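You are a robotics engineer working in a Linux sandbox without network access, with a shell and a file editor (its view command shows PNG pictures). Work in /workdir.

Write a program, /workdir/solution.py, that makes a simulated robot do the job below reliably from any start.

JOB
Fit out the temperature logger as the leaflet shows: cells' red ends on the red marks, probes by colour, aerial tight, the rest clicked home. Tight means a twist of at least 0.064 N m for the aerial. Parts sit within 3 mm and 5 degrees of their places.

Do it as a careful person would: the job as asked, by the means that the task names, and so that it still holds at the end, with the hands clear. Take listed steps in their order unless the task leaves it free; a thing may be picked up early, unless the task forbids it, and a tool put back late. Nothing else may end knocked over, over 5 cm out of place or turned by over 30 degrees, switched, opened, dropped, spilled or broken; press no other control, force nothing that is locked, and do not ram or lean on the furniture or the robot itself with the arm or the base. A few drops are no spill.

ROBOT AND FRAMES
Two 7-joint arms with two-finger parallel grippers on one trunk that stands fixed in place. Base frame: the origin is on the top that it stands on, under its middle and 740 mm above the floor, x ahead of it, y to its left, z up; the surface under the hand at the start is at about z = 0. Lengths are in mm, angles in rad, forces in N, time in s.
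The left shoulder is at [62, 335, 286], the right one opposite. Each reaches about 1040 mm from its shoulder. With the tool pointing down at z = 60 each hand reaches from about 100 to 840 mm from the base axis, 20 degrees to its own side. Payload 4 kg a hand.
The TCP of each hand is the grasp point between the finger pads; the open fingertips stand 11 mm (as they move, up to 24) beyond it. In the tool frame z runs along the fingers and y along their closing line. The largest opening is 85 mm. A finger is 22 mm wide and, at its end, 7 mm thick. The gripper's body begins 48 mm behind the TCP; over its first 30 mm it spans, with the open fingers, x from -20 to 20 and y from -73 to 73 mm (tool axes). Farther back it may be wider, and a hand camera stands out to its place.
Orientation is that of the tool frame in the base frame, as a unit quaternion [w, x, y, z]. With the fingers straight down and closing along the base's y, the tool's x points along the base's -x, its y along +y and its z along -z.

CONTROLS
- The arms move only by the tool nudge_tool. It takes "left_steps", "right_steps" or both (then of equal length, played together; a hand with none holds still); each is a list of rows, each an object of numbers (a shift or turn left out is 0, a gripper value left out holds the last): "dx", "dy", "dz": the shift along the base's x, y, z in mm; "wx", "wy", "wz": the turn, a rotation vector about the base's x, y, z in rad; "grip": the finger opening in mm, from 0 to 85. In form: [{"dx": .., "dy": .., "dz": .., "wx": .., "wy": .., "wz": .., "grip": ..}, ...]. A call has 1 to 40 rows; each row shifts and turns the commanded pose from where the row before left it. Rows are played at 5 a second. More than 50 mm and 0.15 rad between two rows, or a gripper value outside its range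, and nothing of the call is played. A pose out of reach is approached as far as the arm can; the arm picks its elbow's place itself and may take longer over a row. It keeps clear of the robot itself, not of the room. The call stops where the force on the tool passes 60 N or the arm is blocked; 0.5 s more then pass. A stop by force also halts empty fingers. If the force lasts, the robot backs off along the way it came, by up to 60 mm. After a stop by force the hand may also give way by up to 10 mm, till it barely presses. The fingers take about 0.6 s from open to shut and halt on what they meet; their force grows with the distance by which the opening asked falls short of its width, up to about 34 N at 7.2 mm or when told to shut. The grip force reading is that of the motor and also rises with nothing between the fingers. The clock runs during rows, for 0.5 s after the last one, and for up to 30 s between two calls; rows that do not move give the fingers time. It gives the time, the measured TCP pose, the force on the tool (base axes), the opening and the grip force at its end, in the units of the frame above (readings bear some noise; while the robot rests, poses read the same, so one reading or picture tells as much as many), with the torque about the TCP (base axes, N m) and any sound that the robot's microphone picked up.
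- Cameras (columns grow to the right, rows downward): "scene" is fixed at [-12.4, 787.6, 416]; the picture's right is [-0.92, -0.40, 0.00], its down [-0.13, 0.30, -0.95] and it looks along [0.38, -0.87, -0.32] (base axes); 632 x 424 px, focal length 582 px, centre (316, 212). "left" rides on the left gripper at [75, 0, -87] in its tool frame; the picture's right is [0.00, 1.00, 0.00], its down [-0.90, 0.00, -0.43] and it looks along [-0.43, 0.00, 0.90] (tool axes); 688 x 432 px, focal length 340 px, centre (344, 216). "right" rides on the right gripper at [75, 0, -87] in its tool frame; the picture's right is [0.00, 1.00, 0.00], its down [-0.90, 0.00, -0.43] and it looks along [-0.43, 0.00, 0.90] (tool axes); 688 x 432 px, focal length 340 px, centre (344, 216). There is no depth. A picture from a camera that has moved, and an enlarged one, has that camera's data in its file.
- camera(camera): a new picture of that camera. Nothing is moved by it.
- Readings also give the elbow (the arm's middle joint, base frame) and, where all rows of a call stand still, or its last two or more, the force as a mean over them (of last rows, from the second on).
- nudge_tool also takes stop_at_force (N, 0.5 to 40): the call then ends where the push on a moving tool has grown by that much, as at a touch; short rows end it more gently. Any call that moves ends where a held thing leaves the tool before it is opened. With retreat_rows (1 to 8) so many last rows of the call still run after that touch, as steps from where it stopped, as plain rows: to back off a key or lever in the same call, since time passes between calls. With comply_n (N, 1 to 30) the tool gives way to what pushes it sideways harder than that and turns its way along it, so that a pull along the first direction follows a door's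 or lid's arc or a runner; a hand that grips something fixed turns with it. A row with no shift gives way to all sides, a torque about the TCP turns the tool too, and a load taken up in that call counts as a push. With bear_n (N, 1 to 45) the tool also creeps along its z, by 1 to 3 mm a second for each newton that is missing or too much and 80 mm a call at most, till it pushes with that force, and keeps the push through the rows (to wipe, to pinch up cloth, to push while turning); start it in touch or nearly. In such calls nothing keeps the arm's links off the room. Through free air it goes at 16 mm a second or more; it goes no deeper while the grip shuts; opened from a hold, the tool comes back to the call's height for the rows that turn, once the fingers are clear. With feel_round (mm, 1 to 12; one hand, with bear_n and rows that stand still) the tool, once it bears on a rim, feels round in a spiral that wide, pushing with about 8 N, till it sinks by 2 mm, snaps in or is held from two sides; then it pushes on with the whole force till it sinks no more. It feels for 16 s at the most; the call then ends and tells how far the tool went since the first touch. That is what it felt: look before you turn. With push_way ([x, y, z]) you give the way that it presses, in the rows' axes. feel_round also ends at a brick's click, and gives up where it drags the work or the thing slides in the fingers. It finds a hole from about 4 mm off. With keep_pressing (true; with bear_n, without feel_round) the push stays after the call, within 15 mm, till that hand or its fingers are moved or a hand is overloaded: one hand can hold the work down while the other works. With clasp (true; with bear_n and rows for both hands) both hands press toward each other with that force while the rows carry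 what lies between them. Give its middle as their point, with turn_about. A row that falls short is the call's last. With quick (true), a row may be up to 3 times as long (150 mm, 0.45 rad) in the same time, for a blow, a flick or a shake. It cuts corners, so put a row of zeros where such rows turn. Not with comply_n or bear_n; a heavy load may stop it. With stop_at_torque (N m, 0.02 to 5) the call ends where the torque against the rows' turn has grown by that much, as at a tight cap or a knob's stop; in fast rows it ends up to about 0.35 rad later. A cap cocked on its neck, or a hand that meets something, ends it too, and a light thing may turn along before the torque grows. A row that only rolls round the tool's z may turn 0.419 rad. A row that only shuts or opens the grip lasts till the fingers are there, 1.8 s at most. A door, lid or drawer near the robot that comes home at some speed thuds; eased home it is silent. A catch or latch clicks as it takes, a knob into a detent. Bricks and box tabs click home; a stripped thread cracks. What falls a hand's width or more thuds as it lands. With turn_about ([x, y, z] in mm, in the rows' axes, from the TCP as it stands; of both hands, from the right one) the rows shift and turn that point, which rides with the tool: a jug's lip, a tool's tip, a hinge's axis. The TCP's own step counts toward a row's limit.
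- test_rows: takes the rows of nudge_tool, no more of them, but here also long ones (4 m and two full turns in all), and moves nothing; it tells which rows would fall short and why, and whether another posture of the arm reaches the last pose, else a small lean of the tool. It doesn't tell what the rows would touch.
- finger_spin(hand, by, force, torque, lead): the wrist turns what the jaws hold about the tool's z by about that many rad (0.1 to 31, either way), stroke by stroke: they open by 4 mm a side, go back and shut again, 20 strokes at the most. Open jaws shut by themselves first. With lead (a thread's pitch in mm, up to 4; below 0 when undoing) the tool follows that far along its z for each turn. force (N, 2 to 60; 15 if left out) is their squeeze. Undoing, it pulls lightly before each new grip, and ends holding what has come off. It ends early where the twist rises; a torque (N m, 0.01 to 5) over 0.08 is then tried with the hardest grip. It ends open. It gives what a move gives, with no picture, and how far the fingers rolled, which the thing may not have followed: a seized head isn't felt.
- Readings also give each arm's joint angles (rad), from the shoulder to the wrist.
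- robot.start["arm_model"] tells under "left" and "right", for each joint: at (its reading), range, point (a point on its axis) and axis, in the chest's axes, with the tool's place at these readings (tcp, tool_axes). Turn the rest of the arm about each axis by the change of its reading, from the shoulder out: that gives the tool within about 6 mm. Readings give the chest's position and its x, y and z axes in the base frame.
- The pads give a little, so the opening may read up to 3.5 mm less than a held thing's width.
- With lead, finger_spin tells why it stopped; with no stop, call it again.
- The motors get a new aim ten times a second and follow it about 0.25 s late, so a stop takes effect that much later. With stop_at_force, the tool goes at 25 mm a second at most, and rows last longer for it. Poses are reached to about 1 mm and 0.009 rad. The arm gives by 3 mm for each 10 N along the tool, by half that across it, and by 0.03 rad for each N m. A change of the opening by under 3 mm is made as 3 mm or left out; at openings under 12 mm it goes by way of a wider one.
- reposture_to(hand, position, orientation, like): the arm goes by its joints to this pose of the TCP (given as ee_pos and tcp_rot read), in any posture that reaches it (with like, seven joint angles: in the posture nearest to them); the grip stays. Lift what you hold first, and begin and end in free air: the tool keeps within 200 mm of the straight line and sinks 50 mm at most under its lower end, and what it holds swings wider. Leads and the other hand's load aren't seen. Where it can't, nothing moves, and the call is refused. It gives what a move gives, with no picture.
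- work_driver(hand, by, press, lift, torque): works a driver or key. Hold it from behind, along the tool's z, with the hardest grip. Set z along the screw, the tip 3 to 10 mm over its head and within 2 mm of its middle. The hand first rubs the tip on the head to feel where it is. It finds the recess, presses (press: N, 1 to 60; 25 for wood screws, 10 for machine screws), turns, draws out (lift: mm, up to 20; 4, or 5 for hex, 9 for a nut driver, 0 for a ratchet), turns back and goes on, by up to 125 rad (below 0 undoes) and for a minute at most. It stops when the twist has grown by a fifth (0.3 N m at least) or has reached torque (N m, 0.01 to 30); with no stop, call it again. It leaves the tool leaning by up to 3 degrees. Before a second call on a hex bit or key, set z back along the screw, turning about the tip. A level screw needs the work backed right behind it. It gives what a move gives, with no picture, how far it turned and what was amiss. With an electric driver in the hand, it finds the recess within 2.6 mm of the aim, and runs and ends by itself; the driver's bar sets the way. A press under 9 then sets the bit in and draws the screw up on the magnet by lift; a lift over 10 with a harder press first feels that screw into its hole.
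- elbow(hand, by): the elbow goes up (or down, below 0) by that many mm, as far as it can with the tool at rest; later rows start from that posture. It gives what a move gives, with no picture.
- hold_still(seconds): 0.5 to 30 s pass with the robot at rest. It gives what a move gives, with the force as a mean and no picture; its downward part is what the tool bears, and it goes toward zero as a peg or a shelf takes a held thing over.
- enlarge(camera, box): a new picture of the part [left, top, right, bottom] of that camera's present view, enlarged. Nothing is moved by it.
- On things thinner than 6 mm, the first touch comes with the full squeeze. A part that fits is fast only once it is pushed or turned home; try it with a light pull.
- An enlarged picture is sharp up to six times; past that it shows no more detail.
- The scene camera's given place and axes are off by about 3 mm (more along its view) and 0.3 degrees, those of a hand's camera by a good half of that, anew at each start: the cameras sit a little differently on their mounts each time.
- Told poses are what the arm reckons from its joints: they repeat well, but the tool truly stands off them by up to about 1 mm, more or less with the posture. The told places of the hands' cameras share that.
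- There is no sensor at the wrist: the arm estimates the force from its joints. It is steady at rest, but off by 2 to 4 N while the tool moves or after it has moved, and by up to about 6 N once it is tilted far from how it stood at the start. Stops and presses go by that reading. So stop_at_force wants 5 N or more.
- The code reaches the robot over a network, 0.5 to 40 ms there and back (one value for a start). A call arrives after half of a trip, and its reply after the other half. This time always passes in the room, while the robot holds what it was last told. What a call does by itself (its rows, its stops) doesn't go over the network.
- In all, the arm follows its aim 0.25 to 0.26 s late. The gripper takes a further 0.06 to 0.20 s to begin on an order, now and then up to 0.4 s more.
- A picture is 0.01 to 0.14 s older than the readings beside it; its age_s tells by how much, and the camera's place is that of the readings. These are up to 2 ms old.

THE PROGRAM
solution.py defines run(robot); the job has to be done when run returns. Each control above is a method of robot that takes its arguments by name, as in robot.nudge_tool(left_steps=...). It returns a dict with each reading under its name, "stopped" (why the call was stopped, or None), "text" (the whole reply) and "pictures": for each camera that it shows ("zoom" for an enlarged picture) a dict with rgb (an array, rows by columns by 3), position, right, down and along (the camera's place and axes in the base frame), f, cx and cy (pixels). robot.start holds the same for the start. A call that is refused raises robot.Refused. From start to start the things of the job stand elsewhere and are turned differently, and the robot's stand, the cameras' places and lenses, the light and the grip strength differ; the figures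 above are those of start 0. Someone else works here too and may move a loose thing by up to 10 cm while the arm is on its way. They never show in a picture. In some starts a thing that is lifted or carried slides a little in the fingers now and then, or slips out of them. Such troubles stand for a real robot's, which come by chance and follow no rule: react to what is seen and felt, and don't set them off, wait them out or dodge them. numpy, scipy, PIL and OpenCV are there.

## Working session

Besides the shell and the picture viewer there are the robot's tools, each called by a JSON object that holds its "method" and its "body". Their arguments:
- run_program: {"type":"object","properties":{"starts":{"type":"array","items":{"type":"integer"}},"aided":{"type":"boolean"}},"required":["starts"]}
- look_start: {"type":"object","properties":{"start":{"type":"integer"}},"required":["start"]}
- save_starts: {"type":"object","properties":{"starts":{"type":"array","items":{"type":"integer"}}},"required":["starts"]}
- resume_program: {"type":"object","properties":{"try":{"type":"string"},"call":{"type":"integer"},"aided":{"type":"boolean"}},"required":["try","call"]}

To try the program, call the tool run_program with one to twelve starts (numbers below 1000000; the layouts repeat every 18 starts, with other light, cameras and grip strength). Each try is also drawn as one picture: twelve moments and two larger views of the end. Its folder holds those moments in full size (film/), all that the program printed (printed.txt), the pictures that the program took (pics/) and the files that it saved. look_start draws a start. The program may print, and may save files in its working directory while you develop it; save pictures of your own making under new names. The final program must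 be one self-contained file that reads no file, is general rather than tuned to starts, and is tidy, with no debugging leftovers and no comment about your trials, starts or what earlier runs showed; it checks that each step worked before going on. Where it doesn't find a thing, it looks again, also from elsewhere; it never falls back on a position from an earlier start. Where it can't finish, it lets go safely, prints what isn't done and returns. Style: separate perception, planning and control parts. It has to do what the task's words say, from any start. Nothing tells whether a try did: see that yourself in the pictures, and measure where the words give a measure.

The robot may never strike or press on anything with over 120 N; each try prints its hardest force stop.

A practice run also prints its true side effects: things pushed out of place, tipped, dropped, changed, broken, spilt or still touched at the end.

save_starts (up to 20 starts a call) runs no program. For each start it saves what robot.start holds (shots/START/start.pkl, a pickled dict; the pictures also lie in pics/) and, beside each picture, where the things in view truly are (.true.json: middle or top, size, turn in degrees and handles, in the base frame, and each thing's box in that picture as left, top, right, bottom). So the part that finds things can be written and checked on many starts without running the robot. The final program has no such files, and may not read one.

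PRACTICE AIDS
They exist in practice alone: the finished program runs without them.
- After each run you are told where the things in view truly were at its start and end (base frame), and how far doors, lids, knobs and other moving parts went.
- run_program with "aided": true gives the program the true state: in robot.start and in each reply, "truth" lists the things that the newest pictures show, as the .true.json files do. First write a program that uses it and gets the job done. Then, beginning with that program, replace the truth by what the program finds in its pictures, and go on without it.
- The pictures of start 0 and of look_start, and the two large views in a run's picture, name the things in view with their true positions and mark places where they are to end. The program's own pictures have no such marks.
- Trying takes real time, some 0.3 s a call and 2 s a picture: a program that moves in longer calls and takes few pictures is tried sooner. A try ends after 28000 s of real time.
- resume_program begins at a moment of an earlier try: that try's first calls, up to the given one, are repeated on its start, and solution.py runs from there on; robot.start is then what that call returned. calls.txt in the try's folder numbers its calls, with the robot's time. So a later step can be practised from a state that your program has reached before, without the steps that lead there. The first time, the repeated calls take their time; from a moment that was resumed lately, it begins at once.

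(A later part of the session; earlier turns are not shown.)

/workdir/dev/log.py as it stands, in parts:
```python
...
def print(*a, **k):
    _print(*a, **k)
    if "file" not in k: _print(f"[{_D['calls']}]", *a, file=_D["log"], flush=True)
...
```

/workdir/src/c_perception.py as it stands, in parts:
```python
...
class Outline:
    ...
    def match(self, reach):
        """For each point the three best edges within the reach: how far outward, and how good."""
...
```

```bash
cd /workdir && grep -E "^\[(4[7-9][0-9]|5[0-9][0-9]|60[0-9]|61[0-5])[] ]" runs/026_start111/log.txt | cut -c1-330; echo; grep -E "^(48[5-9]|49[0-9]|50[0-5]|53[3-9]|54[0-4]) " runs/026_start111/trace.txt | cut -c1-260
```

```text
[471 762s] find aerial [ 373.1 -310.3   53.7] tilt0 0.78 True <3v> ERR[ 0.1 -0.3  0.7] #84
[471 762s] track purple probe [ 419.  -268.5   56.1] tilt0 0.56 True <3v> ERR[-0.   0.5  1.1] #85
[471 762s] track yellow probe [ 427.  -305.7   56.5] tilt0 0.57 True <3v> ERR[-1.   0.3  1.5] #86
[471 762s] track red probe [ 410.9 -231.3   55.5] tilt0 0.63 True <2v> ERR[-0.1 -0.3  0.5] #87
[471 762s] track probe board [ 358.2 -262.    12.4] tilt0 0.46 True <3v> ERR[-0.7  1.1] #88
[471 762s] misfit aerial 425.76 -27.50 0.00 False 
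[471 762s] move aerial right w17 cost 2.50 (0.00,0.00) lean 0,0 gaps 29,29 to [222.   87.7  38.7] 
[475 778s] track aerial [ 372.8 -309.8   53.7] tilt0 0.87 True <1v> ERR[-0.2  0.2  0.7] #89
[482 792s] pick at aerial [-0.4 -0.6  0. ]r[ 0.1 -0.4 -0. ] [0.1, -0.3, 1.2] 
[483 794s] gripped 15.70 17 
[490 805s] in hand aerial firm [0.2 0.6 0.1] ry-0.0 0.62 ERR[-1.2  0.7  2.4] slid [-0.7  0.6  2.4] ry-0.0 0.62 ERR[-0.4  0.4  0.1]  #90
[490 805s] track case [278.8  11.7  27.5] tilt0 0.43 True <2v> ERR[-1.1 -0.7] #91
[490 805s] aim [-1.4 -1.2 -0.8]r[ 0.  -0.4 -0. ] 
[499 816s] touch [-1.   0.6  7. ] [0.3, 0.1, 1.1] 
[500 825s] reply nudge_tool None stopped in row 3 (right hand): it sank and bears again, or is held from two sides; the commanded pose is now the measured one {'the right tool went since the first touch': [-0.6, -1.1, 1.1]} 
[500 825s] bore [221.4  85.6  86.4]r[ 30.9 177.    1.8] [-0.2, -1.8, 1.2] 
[501] Setback: the aerial has slid in the fingers.
[521 867s] find aerial [ 379.9 -461.1   43.4] tilt0 0.81 True <3v> ERR[-0.1  0.9  0.4] #92
[521 867s] misfit aerial 570.23 -38.03 0.00 False 
[521 867s] move aerial right w17 cost 2.49 (0.00,0.00) lean 0,0 gaps 29,29 to [222.6  86.9  38.9] 
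[524 874s] track aerial [ 380.3 -460.7   43.4] tilt0 0.80 True <1v> ERR[0.3 1.3 0.4] #93
[527 884s] pick at aerial [-0.  -0.8 -0.3]r[-0.1  0.1 -0.3] [1.5, -1.4, -0.1] 
[528 885s] gripped 15.70 17 
[536 899s] in hand aerial firm [0.4 0.1 0.3] ry0.0 0.90 ERR[0.1 1.3 2.7] slid [-0.6  0.1  2.5] ry-0.0 0.87 ERR[-0.2  0.4  0.5]  #94
[536 899s] track case [279.1  11.3  27.5] tilt0 0.42 True <2v> ERR[-1.9 -1.1] #95
[536 899s] aim [-0.6  0.4 -0.7]r[-0.   0.1  0. ] 
[540 905s] touch [0.2 1.1 7.3] [1.5, -0.8, 1.8] 
[541 922s] reply nudge_tool None None {'the right tool went since the first touch': [0.1, 0.3, 1.1]} 
[541] Setback: the aerial has slid in the fingers.
[559 952s] find aerial [ 381.4 -452.6   43.9] tilt0 0.76 True <3v> ERR[-0.6  1.4  0.9] #96
[559 952s] misfit aerial 562.04 -37.48 0.00 False 
[559 952s] move aerial right w17 cost 2.50 (0.00,0.00) lean 0,0 gaps 29,29 to [223.   86.6  38.9] 
[562 957s] track aerial [ 381.5 -452.5   43.9] tilt0 0.80 True <1v> ERR[-0.5  1.5  0.9] #97
[565 967s] pick at aerial [-0.3 -0.3 -0.2]r[-0.1  0.3  0.1] [1.3, -0.3, -0.9] 
[566 968s] gripped 15.70 17 
[573 981s] in hand aerial firm [0.2 0.4 0.2] ry0.0 0.91 ERR[0.3 0.7 0.8] slid [-0.8  0.4  2.3] ry-0.0 0.91 ERR[ 0.2 -0.2 -1.3]  #98
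[573 981s] track case [275.2  10.2  27.5] tilt0 0.12 False <2v> ERR[  2.2 -24. ] #99
[583 996s] track case [273.6   7.1  27.5] tilt0 0.18 False <3v> ERR[  0.6 -27. ] #100
[583 996s] find case [271.4  33.7  27.5] tilt0 0.47 True <3v> ERR[-1.6 -0.4] #101
[583 996s] aim [26.4 -3.5 -0.4]r[-0.   0.3  0. ] 
[588 1009s] in hand aerial firm [-0.2 -0.1 -0.2] ry-0.0 0.90 ERR[0.9 0.2 1.8] slid [-1.2 -0.1  2. ] ry-0.0 0.90 ERR[ 0.7 -0.7 -0.3]  #102
[588 1009s] track case [271.9  33.   27.6] tilt0 0.45 True <2v> ERR[-1.1 -1.2] #103
[588 1009s] aim [-0.5  0.7  0.2]r[-0.  0. -0.] 
[596 1019s] touch [-0.   1.1  6.3] [0.2, 1.7, 0.2] 
[597 1029s] reply nudge_tool None stopped in row 3 (right hand): it sank and bears again, or is held from two sides; the commanded pose is now the measured one {'the right tool went since the first touch': [0.1, -0.6, 0.7]} 
[597 1029s] bore [222.4 113.2  85.1]r[-137.1 -114.6   -1.8] [0.5, 1.4, -1.1] 
[598 1030s] felt [0.1 0.5 6.9] [0.7, 0.8, -1.2] 0 
[601 1095s] spin None 16.23 7.63 23.50 
[603 1144s] reply finger_spin None the twist at the wrist rose to the torque asked for {'fingers rolled': 3.089, 'strokes': 5} 
[603 1144s] spin the twist at the wrist rose to the torque asked for 3.09 6.23 24.00 
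[614 1154s] track case [271.6  33.4  27.4] tilt0 0.61 True <3v> ERR[-1.4 -0.8] #104
[614 1154s] track aerial [222.5 114.1  82.5] tilt0 0.78 True <3v> ERR[0.5 0.1 0.5] #105
[614 1154s] misfit aerial 0.60 1.12 0.00 True 

485 795.4 test_rows right 17 [-150.7  398.3   29.8]  
486 796.9 nudge_tool right 4 [ 0.   0.  48.8]   -> [372.6, -310.7, 120.9] F [1.0, -0.6, -0.7] T [0.0, -0.05, -0.02] gap 14.3  
487 803.8 nudge_tool right 32 [-150.6  398.5   -0.2]   -> [222.6, 88.4, 120.7] F [0.9, -1.0, -1.5] T [0.24, -0.09, 0.11] gap 14.3  
488 804.9 nudge_tool right 3 [ -0.6  -0.6 -19. ]   -> [222.1, 87.9, 101.4] F [-0.5, 0.6, -0.3] T [-0.25, -0.2, 0.34] gap 14.3  
489 804.9 camera right    
490 804.9 enlarge right    {'box': [141, 131, 541, 382]}
491 807.0 nudge_tool right 3 [ 0.8 -1.7 -6.9]   -> [222.8, 86.9, 94.7] F [0.3, -0.1, -0.1] T [-0.04, -0.21, 0.33] gap 14.3  
492 808.1 nudge_tool right 3 [ 0.1 -0.7 -0.2]   -> [223.2, 85.4, 94.6] F [-0.1, 0.4, -0.8] T [-0.18, 0.0, 0.22] gap 14.3  
493 809.2 nudge_tool right 3 [-0.3  0.8 -5.6]   -> [223.0, 87.1, 89.0] F [1.3, -0.6, -0.3] T [-0.17, -0.11, 0.03] gap 14.3  
494 810.4 nudge_tool right 3 [-0.1 -0.9 -0. ]   -> [222.3, 86.2, 89.2] F [1.3, -0.4, -0.6] T [0.0, -0.01, 0.16] gap 14.3  
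495 811.5 nudge_tool right 3 [ 0.6 -0.  -0.2]   -> [223.2, 86.0, 89.0] F [-0.1, -0.2, 0.8] T [0.1, 0.01, 0.01] gap 14.0  
496 812.6 nudge_tool right 3 [-0.3  0.2 -0. ]   -> [223.2, 85.9, 89.0] F [0.2, -0.6, 0.0] T [0.1, 0.0, 0.02] gap 14.0  
497 813.7 nudge_tool right 3 [-0.3  0.3 -0. ]   -> [222.4, 86.3, 89.0] F [0.4, -0.5, -0.2] T [0.16, -0.07, 0.23] gap 14.0  
498 815.0 nudge_tool right 6 [  0.5  -0.1 -10.5]  {'stop_at_force': 5} -> [221.8, 86.8, 85.3] F [0.2, 0.2, 1.8] T [0.12, 0.03, 0.18] gap 14.0  stopped in row 4 (right hand): the force on the tool changed by as much as was asked; the 
499 816.0 nudge_tool right 4 [ 1.1 -0.6 -6.8]  {'stop_at_force': 5} -> [221.9, 86.8, 85.5] F [0.3, 0.1, 1.1] T [-0.01, 0.0, 0.07] gap 13.5  stopped in row 2 (right hand): the force on the tool changed by as much as was asked; the 
500 825.0 nudge_tool right 3 [0 0 0]  {'bear_n': 8, 'push_way': [0, 0, -1], 'feel_round': 3} -> [221.4, 85.6, 86.4] F [-0.2, -1.8, 1.2] T [0.01, 0.14, 0.09] gap 13.2  stopped in row 3 (right hand): it sank and bears again, or is held from two sides; the com
501 826.1 nudge_tool right 3 [0. 0. 0.]   -> [221.4, 85.6, 86.4] F [-0.6, -2.3, 1.0] T [-0.01, 0.18, 0.11] gap 12.7  
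502 826.1 test_rows right 25 [ 159.  -546.3   18.1]  
503 828.8 nudge_tool right 6 [ 0.   0.  79.8]   -> [222.4, 86.4, 166.4] F [0.4, 0.2, -0.6] T [-0.03, -0.16, 0.0] gap 12.4  
504 837.4 nudge_tool right 40 [ 131.5 -456.1   -0.2]   -> [352.4, -371.4, 165.8] F [0.9, -1.1, -0.8] T [0.16, 0.08, 0.08] gap 12.4  
505 839.9 nudge_tool right 10 [ 26.5 -91.1   0. ]   -> [379.4, -462.0, 165.6] F [0.0, -0.2, -0.3] T [-0.08, 0.12, 0.11] gap 12.4  
533 898.2 nudge_tool right 2 [0 0 0]   -> [223.8, 87.8, 121.1] F [0.9, -0.7, -1.6] T [0.09, -0.19, 0.05] gap 14.3  
534 899.4 nudge_tool right 3 [ -1.2  -0.8 -19.2]   -> [222.9, 86.9, 101.9] F [0.3, -0.8, -1.0] T [0.02, -0.08, 0.17] gap 14.3  
535 899.4 camera right    
536 899.4 enlarge right    {'box': [141, 131, 540, 382]}
537 901.4 nudge_tool right 3 [-0.1 -0.6 -7.3]   -> [222.5, 86.4, 94.4] F [0.7, 1.0, -0.3] T [-0.06, 0.09, 0.02] gap 14.3  
538 902.5 nudge_tool right 3 [ 0.3 -0.1 -5.3]   -> [222.7, 86.4, 89.1] F [1.8, 0.5, 0.3] T [-0.2, 0.03, 0.16] gap 14.3  
539 903.9 nudge_tool right 6 [  0.1  -0.1 -10.5]  {'stop_at_force': 5} -> [223.0, 87.5, 85.8] F [1.2, -1.4, 1.7] T [0.01, -0.02, 0.16] gap 13.5  stopped in row 4 (right hand): the force on the tool changed by as much as was asked; the 
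540 904.9 nudge_tool right 4 [-0.2 -1.2 -7.2]  {'stop_at_force': 5} -> [223.0, 87.4, 85.9] F [1.5, -0.8, 1.8] T [0.1, 0.04, 0.16] gap 13.5  stopped in row 3 (right hand): the force on the tool changed by as much as was asked; the 
541 922.1 nudge_tool right 3 [0 0 0]  {'bear_n': 8, 'push_way': [0, 0, -1], 'feel_round': 3} -> [223.1, 87.5, 86.9] F [-1.5, -6.6, 8.2] T [-0.13, 0.2, 0.2] gap 12.7  
542 922.1 test_rows right 22 [ 156.7 -547.9   17.8]  
543 924.3 nudge_tool right 6 [ 0.   0.  79.5]   -> [224.5, 89.8, 164.4] F [0.6, -0.3, -0.8] T [0.07, 0.01, 0.15] gap 11.6  
544 932.9 nudge_tool right 40 [ 155.3 -550.2    2. ]   -> [379.0, -460.3, 164.8] F [2.1, -0.5, -1.7] T [-0.11, 0.18, 0.2] gap 11.6  
```

```bash
cd /workdir && grep -E "^\[(5[1-4][0-9])[] ]" runs/026_start110/log.txt | cut -c1-330; echo; grep -E "^(52[0-9]|53[0-9]) " runs/026_start110/trace.txt | cut -c1-260
```

```text
[517 1018s] find display [334.7 -50.2  11.7] tilt180 0.51 True <3v> ERR[-29.3  -3.2  -0.3] #70
[517 1018s] track green probe [309.3 -98.9  55.5] tilt0 0.54 True <3v> ERR[ 0.3 -0.9  0.5] #71
[517 1018s] misfit display 190.81 -27.84 3.14 False 
[517 1018s] move display right w54 cost 2.43 (0.80,0.40) lean 45,45 gaps 66,66 to [ 460. -396.   17.] 
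[521 1033s] track display [334.8 -50.8  11.6] tilt180 0.54 True <1v> ERR[-29.2  -3.8  -0.4] #72
[530 1045s] pick at display [-0.3  0.2  0.5]r[-0.1 -0.2  0.3] [-1.1, 0.0, -0.7] 
[531 1046s] gripped 54.00 54 
[535 1054s] reply nudge_tool thud stopped in row 21 (right hand): the held thing left the tool; the commanded pose is now the measured one {} 
[535] Setback: the display slipped out of the fingers.
[544 1065s] find display [ 547.  -437.1   11.2] tilt180 0.66 True <3v> ERR[ 1.  -1.1 -0.8] #73
[544] Setback: there is no place to look from.
[544] Setback: there is no place to look from.
[544] Setback: there is no place to look from.
[544] Setback: there is no place to look from.
[544] Setback: there is no place to look from.
[544] Setback: there is no place to look from.
[544] Setback: there is no place to look from.
[544] Setback: there is no place to look from.
[544] Setback: there is no place to look from.
[546 1077s] parked right [60.0, -337.9, 707.2] [-0.864, 0.017, -0.229, 1.613, -0.002, 1.504, -0.934] 
[546] Not fitted: display, memory stick, aerial, purple probe, green probe, yellow probe, red probe.

520 1033.2 nudge_tool right 3 [ -0.4   0.5 -14.8]   -> [328.9, -9.9, 54.8] F [0.8, 0.8, 0.5] T [0.19, -0.15, 0.06] gap 66.0  
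521 1033.2 enlarge right    {'box': [199, 134, 490, 316]}
522 1033.2 test_rows right 4 [  4.5 -30.3  -0.8]  
523 1034.8 nudge_tool right 4 [  4.5 -30.3  -0.8]   -> [333.8, -39.7, 53.8] F [-0.3, 0.2, -1.0] T [0.12, -0.2, 0.04] gap 66.0  
524 1036.0 nudge_tool right 3 [-0.4 -0.5  0.2]   -> [332.5, -39.9, 53.6] F [0.3, 0.4, -1.0] T [0.18, -0.06, -0.03] gap 66.0  
525 1037.1 nudge_tool right 3 [ 0.9 -0.3  0.4]   -> [333.9, -40.5, 53.5] F [-0.4, 0.2, -1.3] T [0.09, -0.17, 0.07] gap 66.0  
526 1038.2 nudge_tool right 3 [-0.5  0.3  0.5]   -> [333.9, -40.7, 54.6] F [0.5, -0.3, -1.8] T [0.08, -0.11, 0.04] gap 66.0  
527 1039.4 nudge_tool right 3 [-0.5  0.5 -0.6]   -> [332.5, -39.8, 53.7] F [0.6, -0.1, -1.2] T [0.19, -0.11, 0.05] gap 66.0  
528 1040.5 nudge_tool right 3 [ 0.9 -0.4  0.3]   -> [334.2, -40.7, 54.6] F [-0.2, -0.4, -1.9] T [-0.01, -0.24, 0.06] gap 66.0  
529 1043.7 nudge_tool right 13 [ -0.8   0.5 -28.6]  {'stop_at_force': 7.0} -> [332.4, -40.7, 25.7] F [0.5, -0.7, -0.9] T [0.12, -0.15, 0.14] gap 66.0  
530 1044.6 nudge_tool right 2 [ 1.   0.5 -1.7]  {'stop_at_force': 7.0} -> [333.2, -40.4, 23.5] F [-1.1, 0.0, -0.7] T [-0.01, -0.29, 0.19] gap 66.0  
531 1046.2 nudge_tool right 3 [0 0 0] [0.0]  -> [333.2, -40.4, 23.6] F [-1.1, 0.1, -0.4] T [-0.01, -0.27, 0.18] gap 54.0  
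532 1047.9 nudge_tool right 6 [ 0.  0. 22.]   -> [333.3, -40.1, 45.6] F [0.2, -1.1, -2.3] T [0.11, -0.08, -0.02] gap 54.0  
533 1047.9 test_rows right 26 [ 126.7 -347.5    2.1]  
534 1050.0 nudge_tool right 7 [  0.    0.  102.8]   -> [333.6, -39.8, 148.4] F [1.3, -0.6, -2.3] T [0.05, 0.05, -0.1] gap 54.0  
535 1054.5 nudge_tool right 26 [ 126.4 -347.8    0. ]   -> [439.0, -329.8, 148.7] F [0.8, -0.2, -1.4] T [0.06, -0.03, -0.05] gap 0.0 thud stopped in row 21 (right hand): the held thing left the tool; the commanded pose is now th
536 1054.5 test_rows right 20 [ 94.2  94.8 104.3]  
537 1059.4 nudge_tool right 20 [ 94.2  94.8 104.3] [85.0]  -> [532.5, -234.2, 253.2] F [-0.4, -0.7, -1.1] T [0.15, -0.14, -0.01] gap 85.2  
538 1059.4 enlarge right    {'box': [0, 0, 651, 409]}
539 1059.4 test_rows right 10 [-219.9  -22.6   -0.2]  
```

```bash
cd /workdir && cat > dev/aer.py <<'E'
import glob,re,sys
for d in sorted(glob.glob('runs/0[12]*_start*')):
    try: L=open(d+'/log.txt').read().splitlines(); T={int(l.split()[0]):l for l in open(d+'/trace.txt')}
    except Exception: continue
    if int(d[5:8])<int(sys.argv[1]): continue
    on=False; out=[]
    for l in L:
        m=re.match(r'\[(\d+)[^\]]*\] (.*)',l)
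        if not m: continue
        n,t=int(m.group(1)),m.group(2)
        if t.startswith('move'): on=t.startswith('move aerial')
        if not on: continue
        g=lambda n:(re.search(r'gap (\S+)',T[n]) or [0,'?'])[1]
        if t.startswith('move'): out.append('|'+re.search(r'cost (\S+)',t)[1])
        if t.startswith('pick at'): out.append('at'+re.search(r'\[.*?\]',t)[0])
        if t.startswith('gripped'): out.append('g'+t.split()[1]+' '+g(n+1))
        if t.startswith('in hand'): out.append('hand '+g(n-2)+' '+re.search(r'ERR\[.*?\]',t)[0])
        if t.startswith('touch'): out.append('touch '+g(n)+re.search(r'\[.*?\]',t)[0])
        if t.startswith('felt'): out.append('felt '+g(n)+re.search(r'\[.*?\]',t)[0])
        if t.startswith('spin'): out.append('spin'+'/'.join(t.split()[-3:-1]))
    print(d[5:],' '.join(out))
E
python dev/aer.py 17
```

```text
019_start73 |1.45 at[-0.1  0.1  0.2] g18.00 18.0 |2.87 at[-0.5  0.5 -0.3] g15.60 15.6 hand 15.6 ERR[ 0.6 -0.3  1.4] touch 15.6[-0.6 -0.3  4.8] spin17.98/3.65 spin0.72/3.65
019_start74 |2.83 at[-0.5 -0.3 -0.2] g15.20 15.2 hand 15.2 ERR[ 1.1 -0.1  2.2] touch 14.8[ 0.5 -0.1  5.2] spin17.98/6.09 spin3.56/6.59
019_start75 |2.49 at[ 0.7 -0.6  0.3] g15.50 15.3 hand 15.3 ERR[-1.4  0.2  1.4] touch 15.3[-0.5  0.1  9.1] spin17.98/7.80 spin6.16/7.10
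019_start76 |2.24 at[ 0.3  0.3 -0.3] g15.60 15.6 hand 15.6 ERR[ 0.1 -0.7  1.1] touch 15.2[-0.2 -0.3  4.4] spin17.98/1.73 spin0.54/1.33
019_start78 |2.31 at[ 0.2 -0.1  0.1] g17.30 17.3 hand 17.3 ERR[0.8 0.6 0.1] touch 16.8[ 0.9 -0.   8.9] spin14.31/7.02 spin6.72/8.82
019_start79 |2.41 at[ 0.2  0.3 -0.2] g15.70 15.7 hand 15.7 ERR[-1.   0.1  0.7] touch 15.1[-0.8  0.7  5. ] spin17.80/4.03 spin0.73/3.13
019_start80 |2.32 at[-0.1 -0.2 -0.1] g14.50 14.5 hand 14.5 ERR[-0.5 -0.4  3. ] touch 14.1[-0.2 -0.3  4.9] spin17.80/4.26 spin3.77/4.66
019_start81 |2.24 at[ 0.2  0.2 -0.1] g15.60 15.6 hand 15.6 ERR[1.3 1.  1.1] touch 15.6[-0.  -0.4  4.4] spin15.53/3.47 spin3.37/2.47
019_start85 |3.12 at[-0.2 -0.  -1.1] g14.70 14.7 hand 14.7 ERR[ 0.4 -0.5  0.7] touch 14.7[-0.1 -0.2  3.8] spin12.91/1.94 spin7.70/5.64
021_start82 |2.28 at[ 0.4 -0.4 -0.2] g14.40 14.4 hand 14.4 ERR[-0.8 -1.   2. ] touch 14.4[-0.2 -0.   4.5] spin17.98/1.80 spin0.73/0.10
021_start83 |2.66 at[-0.5  0.3  0.2] g15.70 15.7 hand 15.7 ERR[-0.2  0.   1.8] touch 15.7[1.  0.2 9.5] felt 14.7[ 2.2 -0.1  5.7] spin17.98/5.62 spin1.20/5.92
021_start84 |2.28 at[-0.2  0.1 -0.4] g15.20 15.2 hand 15.2 ERR[-0.1 -0.9  0.8] touch 15.2[-0.9  0.3  5. ] spin17.98/1.30 spin0.72/2.30
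021_start86 |3.02 at[ 0.   0.5 -0.1] g15.10 15.1 hand 15.1 ERR[-0.3  0.5  2.4] touch 14.9[ 0.2 -0.2  4.3] spin16.06/4.22 spin2.62/3.62
021_start87 |2.35 at[ 0.9 -0.3  0.3] g15.20 11.2 hand 11.2 ERR[ 3.4 -2.4 21.8] touch 11.5[-0.2 -3.   6.9] felt 12.0[ 0.8 -3.  -2.7] hand 12.0 ERR[ 8.3 -7.9 22.7] touch 11.5[ 0.  -0.4 -0.6] spin0.00/-0.55
021_start89 |2.77 at[ 1.3 -0.2  0.1] g16.10 16.1 hand 16.1 ERR[ 0.6 -0.5  0.8] touch 15.6[0.6 0.6 4.1] spin14.84/1.80 spin3.82/6.90
023_start90 |2.26 at[-1.1  0.4  0.2] g16.00 16.0 |1.07 at[ 0.2 -0.2 -0.3] g18.00 18.0 |3.32 at[ 0.   0.2 -0.6] g17.70 17.7 |2.26 at[ 0.1 -0.   0.3] g15.60 15.6 hand 15.6 ERR[0.5 0.5 0. ] touch 15.6[0.2 0.1 4.4] spin17.80/2.33 spin0.73/1.93
023_start91 
023_start92 
023_start93 |2.49 at[ 0.   0.3 -0.3] g14.40 14.4
023_start94 |2.24 at[-0.1  0.3 -0.3] g15.50 11.1 |2.24 at[-0.  -0.1  0.5] g16.30 16.3 hand 16.3 ERR[-0.1 -1.5  0.7] touch 15.5[0.1 0.2 2.2] spin15.18/0.40 spin3.53/5.40
023_start95 |3.03 at[ 0.1 -0.2 -0.3] g15.10 14.8 |1.76 at[-0.1  0.7  0.6] g17.60 17.6 |2.25 at[-0.  -1.1  0.7] g15.10 15.1 hand 15.1 ERR[-0.9  1.1  1.8] touch 14.8[-0.   0.7  4.3] spin17.98/1.65 spin0.84/1.85
024_start100 
024_start101 |2.68 at[ 0.2  0.6 -0.1] g15.20 15.2 hand 15.2 ERR[-0.  -0.3  2.6] touch 14.9[-1.1  0.7  5.5] spin10.70/3.73 spin8.55/6.53Traceback (most recent call last):
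  File "/workdir/dev/aer.py", line 14, in <module>
    if t.startswith('move'): out.append('|'+re.search(r'cost (\S+)',t)[1])
                                            ~~~~~~~~~~~~~~~~~~~~~~~~~~^^^
TypeError: 'NoneType' object is not subscriptable
```

```bash
cd /workdir && grep -nE "pick at aerial|gripped" runs/025_start100/log.txt | head -20; grep -E "^(3[6-9][0-9]) " runs/025_start100/trace.txt | cut -c1-200 | sed -n 1,40p; ls dev
```

```text
37:[114 222s] gripped 25.60 26 
53:[157 282s] gripped 26.00 26 
69:[206 350s] gripped 41.60 42 
88:[255 436s] gripped 54.00 54 
107:[304 520s] gripped 44.80 45 
113:[333 565s] gripped 19.20 19 
129:[375 626s] pick at aerial [-0.5 -0.4  0.2]r[ 0.1 -0.1 -0.2] [0.5, 0.1, 0.2] 
130:[376 628s] gripped 15.60 17 
149:[424 780s] gripped 15.90 15.80 
168:[473 853s] gripped 15.90 15.80 
186:[518 926s] gripped 15.90 15.80 
204:[573 1009s] gripped 15.90 15.80 
360 603.6 nudge_tool right 7 [-115.1  -52.2    0.1] [85.0]  -> [214.0, 52.1, 155.0] F [1.1, -0.7, 0.3] T [0.22, 0.28, 0.15] gap 85.2  
361 603.6 enlarge right    {'box': [326, 5, 634, 199]}
362 603.6 test_rows right 11 [  54.3 -249.7   32.3]  
363 607.4 nudge_tool right 11 [  54.3 -249.7   32.3] [85.0]  -> [267.5, -197.2, 186.6] F [0.3, 0.6, -0.8] T [-0.13, 0.14, -0.01] gap 85.2  
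364 607.4 enlarge right    {'box': [298, 0, 667, 232]}
365 607.4 test_rows right 7 [131.9  59.    0.7]  
366 609.4 nudge_tool right 7 [131.9  59.    0.7] [85.0]  -> [399.7, -137.9, 187.5] F [0.6, 0.6, 0.5] T [-0.07, 0.2, 0.12] gap 85.2  
367 609.4 enlarge right    {'box': [197, 168, 494, 355]}
368 609.4 test_rows right 7 [  13.9 -143.5   -0.2]  
369 611.5 nudge_tool right 7 [  13.9 -143.5   -0.2] [85.0]  -> [413.5, -281.2, 187.6] F [0.5, 0.7, -0.2] T [-0.1, 0.18, 0.11] gap 85.2  
370 611.5 enlarge right    {'box': [29, 0, 395, 230]}
371 611.5 test_rows right 6 [-48.2  83.6 -53.5]  
372 617.8 nudge_tool right 6 [-48.2  83.6 -53.2] [29.0]  -> [365.1, -197.9, 134.3] F [0.4, -0.9, 0.6] T [0.27, 0.13, -0.01] gap 28.8  
373 617.8 enlarge right    {'box': [188, 109, 502, 305]}
374 625.3 nudge_tool right 34 [  0.2   0.3 -82.4]  {'stop_at_force': 7.0} -> [365.5, -198.1, 52.2] F [0.0, -0.1, 0.2] T [-0.06, 0.14, 0.16] gap 28.8  
375 626.2 nudge_tool right 2 [-0.2  0.5 -2.3]  {'stop_at_force': 7.0} -> [364.7, -197.5, 49.7] F [0.5, 0.1, 0.2] T [0.0, 0.25, 0.15] gap 28.8  
376 627.6 nudge_tool right 3 [0 0 0] [0.0]  -> [364.7, -197.5, 50.2] F [0.4, -0.2, 1.9] T [0.05, 0.24, 0.02] gap 15.6  
377 629.3 nudge_tool right 6 [ 0.  0. 22.]   -> [364.7, -197.5, 71.7] F [1.1, 0.1, -0.6] T [-0.07, 0.43, -0.01] gap 15.6  
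378 629.3 test_rows right 10 [ -6.2 212.4  30.7]  
379 630.8 nudge_tool right 4 [ 0.  0. 45.]   -> [365.2, -196.7, 116.4] F [1.6, -0.3, -0.4] T [0.05, 0.35, 0.05] gap 15.6  
380 634.9 nudge_tool right 18 [ -6.7 211.6   0.3]   -> [358.8, 14.6, 116.9] F [-0.3, -0.3, 0.2] T [-0.04, 0.08, -0.01] gap 15.6  
381 636.0 nudge_tool right 3 [ -0.3   0.3 -14.5]   -> [358.4, 14.7, 102.4] F [0.4, 0.0, 0.2] T [-0.12, 0.17, 0.11] gap 15.6  
382 636.0 camera right    
383 636.0 enlarge right    {'box': [149, 134, 542, 381]}
384 638.1 nudge_tool right 3 [-0.7  0.2 -7.8]   -> [357.2, 15.6, 94.4] F [0.5, 0.0, 0.0] T [0.07, 0.17, 0.03] gap 15.6  
385 639.2 nudge_tool right 3 [ 0.5 -0.7 -5.3]   -> [358.2, 14.6, 89.2] F [1.0, 0.0, -0.2] T [-0.04, 0.32, 0.15] gap 15.6  
386 640.4 nudge_tool right 3 [-0.5  0.3 -0.1]   -> [357.1, 14.9, 89.3] F [0.9, 0.0, -0.3] T [0.01, 0.3, 0.12] gap 15.6  
387 641.5 nudge_tool right 3 [ 0.6  0.  -0.2]   -> [358.0, 14.7, 88.7] F [0.8, 0.0, -0.4] T [-0.03, 0.3, 0.09] gap 15.6  
388 642.7 nudge_tool right 3 [-0.3  0.2  0.4]   -> [358.0, 14.7, 88.7] F [0.8, 0.0, -0.4] T [-0.03, 0.27, 0.1] gap 15.6  
389 643.8 nudge_tool right 3 [-0.3  0.2  0.4]   -> [357.1, 15.1, 89.5] F [1.2, 0.3, -0.7] T [-0.02, 0.36, 0.09] gap 15.6  
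390 645.5 nudge_tool right 6 [  0.6  -0.2 -10.9]  {'stop_at_force': 5} -> [358.2, 15.1, 82.9] F [1.5, -0.4, -0.1] T [0.11, 0.21, 0.14] gap 15.2  stopped in row 6 (right hand): the force on the tool ch
391 646.6 nudge_tool right 3 [-0.5 -0.2 -4.3]  {'stop_at_force': 5} -> [358.2, 15.1, 83.0] F [1.3, -0.3, -0.3] T [0.09, 0.2, 0.15] gap 15.2  stopped in row 3 (right hand): the force on the tool change
392 648.0 nudge_tool right 3 [0 0 0] [25.0]  -> [358.2, 15.1, 82.9] F [1.0, -0.2, -0.6] T [0.06, 0.22, 0.16] gap 24.8  
393 648.9 nudge_tool right 2 [ 0.   0.  -1.3]  {'stop_at_force': 5} -> [358.1, 15.0, 81.7] F [1.1, -0.4, -0.3] T [0.12, 0.21, 0.14] gap 24.8  
394 711.1 finger_spin right    {'by': 31, 'force': 20, 'torque': 0.12, 'lead': 1.0} -> [358.4, 14.9, 80.9] F [0.5, -0.2, 0.0] T [0.04, 0.15, 0.09] gap 23.6  
395 712.1 nudge_tool right 2 [ 0.   0.  -2.3]  {'stop_at_force': 5} -> [358.7, 14.9, 78.9] F [-0.2, 0.0, -0.2] T [0.03, 0.03, 0.05] gap 23.6  
396 737.3 finger_spin right    {'by': 31, 'force': 20, 'torque': 0.12, 'lead': 1.0} -> [358.1, 14.6, 82.3] F [0.1, -0.9, -0.6] T [0.15, 0.15, 0.09] gap 25.2  the twist at the wrist rose to the torque 
397 738.4 nudge_tool right 3 [0 0 0] [29.0]  -> [358.1, 14.6, 82.3] F [-0.1, -0.7, -0.5] T [0.11, 0.11, 0.09] gap 29.1  
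398 738.4 test_rows right 8 [-83.6  48.7 133.2]  
399 740.5 nudge_tool right 6 [ 0.   0.  80.7]   -> [357.7, 14.7, 163.2] F [0.3, -0.7, -0.5] T [0.18, 0.17, 0.11] gap 29.1  
acc.pkl
aer.py
am.py
arm0.py
ba0.py
ba1.py
bad.sh
cache
cal0.pkl
cols.pkl
common.py
data.py
drop.py
e1.py
e2.py
e3.py
e4.py
e5.py
e6.py
e7.py
ev.py
f1.py
f2.py
f3.py
f4.py
f5.py
f6.py
fitmodel.py
g1.py
g2.py
grid.py
h1.py
h2.py
h3.py
lg.sh
lib0.py
list.py
list2.py
log.py
m1.py
m2.py
m3.py
m4.py
m5.py
m6.py
meas.py
mont.py
p1.py
p2.py
p3.py
p4.py
par.sh
stock.py
sum.sh
t1.py
t10.py
t11.py
t12.py
t13.py
t2.py
t3.py
t4.py
t5.py
t6.py
t7.py
t8.py
t9.py
tk.py
w1.py
```

```bash
cd /workdir && cat > solution.py <<'E'
def run(robot):
    def show(t,r): print(t, r["right_ee_pos"], r["right_contact_force"], r["right_finger_gap"], r.get("stopped"))
    show("start", robot.start)
    r=robot.nudge_tool(right_steps=[{"dz":-1.0}]*13+[{}], stop_at_force=5); show("down", r)
    r=robot.nudge_tool(right_steps=[{"dz":-0.5}]*2+[{}], stop_at_force=5); show("down", r)
    robot.enlarge(camera="scene", box=[316,212,632,424])
    robot.camera(camera="right")
    r=robot.nudge_tool(right_steps=[{"dz":2},{},{}]); show("up", r)
    r=robot.nudge_tool(right_steps=[{"grip":0},{},{}]); show("grip", r)
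    r=robot.nudge_tool(right_steps=[{"dz":6}]*6+[{},{}]); show("lift", r)
    robot.camera(camera="right")
E
```

```text
(no output)
```

{"method": "resume_program", "body": {"try": "025_start100", "call": 375, "aided": true}}

```text
start 100: the program ran to its end; ended at 634 s after 8 calls; force stops 0; side effects: lg aerial is still touched; picture: runs/027_start100/film.png
truly, at the start (base frame, mm): logger case middle [301.0, 90.0, 29.0], turned -79.0 degrees; lithium cell middle [392.0, 478.0, 13.0], turned -20.0 degrees; lithium cell middle [342.0, 271.0, 23.0], turned 12.0 degrees; battery cover middle [425.0, 382.0, 28.0], turned -103.0 degrees; display module middle [321.0, -151.0, 22.0], turned 146.0 degrees; memory stick middle [457.0, -183.0, 6.0], turned 11.0 degrees; aerial middle [364.0, -198.0, 53.0], turned -88.0 degrees; red probe middle [416.0, -127.0, 55.0], turned -88.0 degrees; yellow probe middle [418.0, -203.0, 55.0], turned -88.0 degrees; green probe middle [414.0, -89.0, 55.0], turned -88.0 degrees; purple probe middle [417.0, -165.0, 55.0], turned -88.0 degrees; probe board middle [358.0, -148.0, 13.0], turned -88.0 degrees; logger leaflet middle [582.0, 164.0, 133.0], turned -87.0 degrees; battery board middle [365.0, 350.0, 7.0], turned -89.0 degrees
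truly, at the end (base frame, mm): logger case middle [301.0, 90.0, 29.0], turned -80.0 degrees; lithium cell middle [248.0, 109.0, 49.0], turned -80.0 degrees; lithium cell middle [258.0, 53.0, 49.0], turned -80.0 degrees; battery cover middle [253.0, 81.0, 52.0], turned -80.0 degrees; display module middle [288.0, 143.0, 40.0], turned -80.0 degrees; memory stick middle [304.0, 60.0, 48.0], turned -81.0 degrees; aerial middle [364.0, -198.0, 86.0], turned -87.0 degrees; red probe middle [416.0, -127.0, 55.0], turned -88.0 degrees; yellow probe middle [418.0, -203.0, 55.0], turned -88.0 degrees; green probe middle [414.0, -89.0, 55.0], turned -88.0 degrees; purple probe middle [417.0, -165.0, 55.0], turned -88.0 degrees; probe board middle [358.0, -148.0, 13.0], turned -88.0 degrees; battery board middle [365.0, 350.0, 7.0], turned -89.0 degrees; logger leaflet middle [582.0, 164.0, 133.0], turned -87.0 degrees
start [364.7, -197.6, 49.6] [0.5, 0.1, 0.2] 28.8 None
down [365.2, -197.1, 46.9] [0.9, -0.2, 1.1] 28.8 stopped in row 6 (right hand): the force on the tool changed by as much as was asked; the commanded pose now lies on the row's line, as far along as the tool got
down [365.4, -197.1, 46.9] [0.6, -0.2, 3.0] 28.8 None
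up [365.4, -197.0, 47.9] [0.8, -0.1, 0.3] 28.8 None
grip [365.5, -197.2, 48.1] [0.9, -0.4, 1.6] 18.0 None
lift [365.2, -197.4, 83.6] [1.2, -0.4, -0.1] 15.6 None
```

```bash
cd /workdir && cat > solution.py <<'E'
def run(robot):
    def show(t,r): print(t, r["time_s"], r["right_ee_pos"], r["right_joint angles"], r["right_elbow"], r["right_finger_gap"], r.get("stopped"))
    show("start", robot.start)
    print(robot.start["arm_model"]["right"]["range"] if "arm_model" in robot.start else "")
    print(robot.test_rows(right_steps=[{"dz":100},{"dx":-18.7,"dy":-317.6},{"dz":-102}])["text"])
    for k in range(2):
        r=robot.elbow(hand="right", by=400); show("elbow", r); print(r["text"][:300])
        print(robot.test_rows(right_steps=[{"dz":100},{"dx":-18.7,"dy":-317.6},{"dz":-102}])["text"])
    r=robot.nudge_tool(right_steps=[{"dz":25}]*4+[{"dy":-31.7,"dx":-1.9}]*10+[{},{}]); show("moved", r)
    r=robot.elbow(hand="right", by=400); show("elbow", r); print(r["text"][:300])
    r=robot.elbow(hand="right", by=400); show("elbow", r); print(r["text"][:300])
E
```

```text
(no output)
```

{"method": "resume_program", "body": {"try": "026_start112", "call": 302, "aided": true}}

```text
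start 112: the program ran to its end; ended at 498 s after 8 calls; force stops 0; side effects: lg display is still touched; picture: runs/028_start112/film.png
truly, at the start (base frame, mm): logger case middle [307.0, -5.0, 29.0], turned -151.0 degrees; lithium cell middle [334.0, 390.0, 13.0], turned -5.0 degrees; lithium cell middle [334.0, 296.0, 23.0], turned -11.0 degrees; battery cover middle [418.0, 302.0, 28.0], turned 90.0 degrees; display module middle [354.0, -155.0, 17.0], turned 175.0 degrees; memory stick middle [280.0, -164.0, 6.0], turned -33.0 degrees; aerial middle [367.0, -322.0, 53.0], turned -95.0 degrees; red probe middle [426.0, -258.0, 55.0], turned -95.0 degrees; yellow probe middle [420.0, -333.0, 55.0], turned -95.0 degrees; green probe middle [430.0, -220.0, 55.0], turned -95.0 degrees; purple probe middle [423.0, -296.0, 55.0], turned -95.0 degrees; logger leaflet middle [595.0, 3.0, 133.0], turned -85.0 degrees; battery board middle [360.0, 288.0, 7.0], turned -93.0 degrees
truly, at the end (base frame, mm): logger case middle [307.0, -5.0, 29.0], turned -151.0 degrees; battery cover middle [283.0, 38.0, 52.0], turned -151.0 degrees; display module middle [335.0, -472.0, 138.0], turned 174.0 degrees; memory stick middle [280.0, -164.0, 6.0], turned -33.0 degrees; aerial middle [367.0, -322.0, 53.0], turned -95.0 degrees; red probe middle [426.0, -258.0, 55.0], turned -95.0 degrees; yellow probe middle [420.0, -333.0, 55.0], turned -95.0 degrees; green probe middle [430.0, -220.0, 55.0], turned -95.0 degrees; purple probe middle [423.0, -296.0, 55.0], turned -95.0 degrees; probe board middle [367.0, -272.0, 13.0], turned -95.0 degrees; battery board middle [360.0, 288.0, 7.0], turned -93.0 degrees
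start 487.9 [356.1, -144.7, 48.4] [-1.632, -1.361, -1.716, 1.733, -0.789, 1.382, -1.595] [73.1, 82.9, 367.0] 54.0 None
[[-3.05433, 3.05433], [-2.19911, 2.19911], [-3.05433, 3.05433], [0.03491, 2.53073], [-3.05433, 3.05433], [-2.04204, 2.04204], [-3.05433, 3.05433]]
every row is in reach
elbow 490.8 [355.8, -144.7, 48.3] [-2.149, -0.841, -2.831, 1.754, 0.171, 1.031, -2.529] [216.9, -56.0, 564.9] 54.0 None
time_s: 490.8
left_ee_pos: [321.2, 520.7, 379.9]
left_tcp_rot: [0.002, 0.707, 0.707, 0.001]
left_contact_force: [-2.6, 0.1, 0.0]
left_wrist_torque: [-0.01, -0.4, 0.06]
left_finger_gap: 85.2
left_gripper_force: 0.0
left_joint angles: [-1.419, 0.061, -0.827, 1.583, 0.042, 1.515, -0.979]
left_elbow: [5
every row is in reach
elbow 491.9 [355.6, -144.5, 48.2] [-2.26, -0.824, -3.007, 1.758, 0.304, 1.052, -2.658] [243.2, -80.0, 570.9] 54.0 None
time_s: 491.9
left_ee_pos: [321.2, 520.7, 379.9]
left_tcp_rot: [0.002, 0.707, 0.707, 0.001]
left_contact_force: [-2.6, 0.2, 0.0]
left_wrist_torque: [-0.03, -0.41, 0.05]
left_finger_gap: 85.2
left_gripper_force: 0.0
left_joint angles: [-1.419, 0.061, -0.827, 1.583, 0.042, 1.515, -0.981]
left_elbow: [
every row is in reach
moved 495.6 [336.2, -461.6, 147.9] [-2.457, -0.461, -2.318, 2.264, 0.45, 0.618, -1.965] [198.0, -197.1, 661.0] 54.0 None
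elbow 497.3 [336.2, -461.6, 147.9] [-2.803, -0.372, -2.777, 2.274, 0.721, 0.726, -2.267] [199.9, -262.0, 676.9] 54.0 None
time_s: 497.3
left_ee_pos: [321.2, 520.8, 379.8]
left_tcp_rot: [0.002, 0.707, 0.707, 0.001]
left_contact_force: [-2.6, 0.2, 0.0]
left_wrist_torque: [-0.04, -0.41, 0.06]
left_finger_gap: 85.2
left_gripper_force: 0.1
left_joint angles: [-1.419, 0.061, -0.827, 1.583, 0.042, 1.515, -0.979]
left_elbow: [
elbow 498.1 [336.4, -461.5, 147.9] [-2.803, -0.372, -2.777, 2.274, 0.721, 0.726, -2.265] [199.9, -262.0, 676.9] 54.0 None
time_s: 498.1
left_ee_pos: [321.2, 520.8, 379.9]
left_tcp_rot: [0.002, 0.707, 0.707, 0.001]
left_contact_force: [-2.6, 0.1, 0.0]
left_wrist_torque: [-0.04, -0.4, 0.08]
left_finger_gap: 85.2
left_gripper_force: 0.1
left_joint angles: [-1.419, 0.061, -0.827, 1.583, 0.042, 1.515, -0.979]
left_elbow: [5
```

```bash
cd /workdir && grep -E "^\[(21[0-9]|2[2-9][0-9]|3[0-4][0-9])[] ]" runs/026_start110/log.txt | grep -vE "reply|bore" | cut -c1-200 | head -50; ls runs/026_start110 | grep -i cover
```

```text
[210 353s] DROP cover across 21 35 [330.5 414.1 133.8] [-135.  -267.     0.9] 
[212 361s] LIES cover [([301.0, 284.0, 29.0], 172)] [195.5, 146.3, 134.8] [320.5, -520.0, 378.7] 
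[214 365s] LIES cover [([301.0, 284.0, 29.0], 172)] [195.5, 146.3, 134.8] [320.5, -520.0, 378.7] 
[214] Setback: the cover slipped out of the fingers.
[223 374s] track display [183.4 -74.3  21.3] tilt29 0.64 True <2v> ERR[ 0.4 -1.3 -0.7] #42
[223 374s] find cover [301.2 283.3  29.7] tilt8 0.66 True <3v> ERR[ 0.2 -0.7  0.7] #43
[232 386s] find cover [301.1 283.3  29.9] tilt8 0.77 True <3v> ERR[ 0.1 -0.7  0.9] #44
[232 386s] misfit cover 174.81 -21.85 1.17 False 
[232 386s] move cover right w42 cost 1.98 (0.06,0.15) lean 8,0 gaps 54,54 to [193.  145.9  35.7] 
[235 398s] parked left [64.0, 338.0, 707.0] [-0.501, 0.016, 0.141, 1.609, -0.007, 1.517, -0.927] 
[239 407s] track cover [301.6 283.2  29.8] tilt8 0.70 True <1v> ERR[ 0.6 -0.8  0.8] #45
[245 417s] pick at cover [-0.2 -0.7 -0.4]r[0.  0.1 0.1] [0.7, -0.6, -0.6] 
[246 418s] gripped 41.70 42 
[253 426s] in hand cover firm [0.4 0.9 0.3] ry0.0 0.42 ERR[ 0.3 -1.2  0.4] slid [-0.5 -0.3  5.6] ry0.0 0.38 ERR[-1.  -0.5 -4.8]  #46
[253 426s] track case [213.5 101.2  27.6] tilt0 0.73 True <2v> ERR[ 1.3 -2.6] #47
[253 426s] aim [-0.3 -0.7 -0.7]r[0.  0.1 0.1] 
[260 435s] touch [-0.6 -0.4 27.2] [0.8, 0.7, 1.3] 
[262 453s] felt [-1.1 -3.3 26.8] [3.2, 1.4, 4.9] 0 
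[264 456s] pushed [-1.4 -3.3 26.7] [3.1, -0.6, 11.6] 0 
[266 474s] felt [-1.7 -7.  26.7] [2.5, 1.5, 4.4] 0 
[273 480s] in hand cover firm [ 0.1 -0.1  0.1] ry-0.0 0.42 ERR[ 0.3 -0.4  0.3] slid [-1.8 -0.4  1.7] ry-0.0 0.40 ERR[-1.5 -0.9 -1.2]  #48
[273 480s] track case [213.2 101.2  27.5] tilt0 0.73 True <2v> ERR[ 1.  -2.7] #49
[273 480s] aim [-0.7 -0.7 -0.7]r[0.  0.1 0.1] 
[279 487s] touch [ 0.3  0.2 26.9] [1.1, 0.8, 1.2] 
[281 506s] felt [-0.6 -3.7 26.9] [3.0, 2.0, 3.4] 0 
[283 509s] pushed [-0.9 -3.4 26.9] [1.9, -0.6, 11.4] 0 
[285 527s] felt [-2.4 -7.4 26.8] [3.1, 1.9, 4.1] 0 
[292 532s] in hand cover firm [-0.1  0.4 -0.1] ry-0.0 0.41 ERR[ 0.1 -0.9  0.5] slid [-0.9 -0.1  2.3] ry-0.0 0.34 ERR[-0.9 -0.8 -1.9]  #50
[292 532s] track case [213.4 100.9  27.5] tilt0 0.73 True <2v> ERR[ 1.3 -2.9] #51
[292 532s] aim [-0.5 -0.7 -0.7]r[0.  0.1 0. ] 
[301 544s] touch [-0.4  0.2 26.7] [0.4, -0.4, 0.9] 
[303 562s] felt [-1.4 -3.9 26.8] [2.8, 1.8, 5.4] 0 
[305 565s] pushed [-1.8 -3.9 26.7] [2.0, 0.2, 11.5] 0 
[307 583s] felt [-2.  -7.4 26.8] [2.9, 0.0, 3.9] 0 
[314 588s] in hand cover firm [-0.2 -0.6 -0.2] ry-0.0 0.43 ERR[-0.3 -0.6  0.9] slid [-1.2  0.5  5.1] ry-0.0 0.29 ERR[-0.8 -2.  -4.4]  #52
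[314 588s] track case [213.5 101.1  27.6] tilt0 0.72 True <2v> ERR[ 1.3 -2.7] #53
[314 588s] aim [-0.1 -0.3 -0.7]r[ 0.   0.1 -0. ] 
[321 597s] touch [ 0.2  0.7 26.8] [0.5, 0.3, 1.6] 
[323 616s] felt [-0.5 -2.6 26.9] [2.8, 1.2, 4.1] 0 
[325 619s] pushed [-1.  -2.7 26.8] [1.5, -0.2, 9.6] 0 
[327 637s] felt [-1.1 -7.  26.8] [2.3, 2.4, 4.2] 0 
[328] Setback: the cover could not be brought into its seat.
[338 659s] parked right [63.9, -339.9, 705.9] [-0.646, 0.023, -0.01, 1.599, 0.002, 1.52, -0.939] 
[347 667s] find cover [302.2 284.1  30.7] tilt172 0.51 True <3v> ERR[0.2 0.1 1.7] #54
[347 667s] misfit cover 175.96 -20.98 3.03 False 
[347 667s] move cover right w42 cost 2.43 (0.28,0.58) lean 34,56 gaps 54,54 to [ 460. -384.   64.] 
[349 700s] parked left [64.0, 337.0, 707.0] [-0.33, 0.01, 0.314, 1.614, -0.003, 1.515, -0.925] 
o007_find_cover.jpg
o039_find_cover.jpg
o041_track_cover.jpg
o043_find_cover.jpg
o044_find_cover.jpg
o045_track_cover.jpg
o046_hand_cover.jpg
o048_hand_cover.jpg
o050_hand_cover.jpg
o052_hand_cover.jpg
o054_find_cover.jpg
o055_track_cover.jpg
o056_find_cover.jpg
o057_track_cover.jpg
o058_find_cover.jpg
o059_track_cover.jpg
o060_hand_cover.jpg
o063_track_cover.jpg
```

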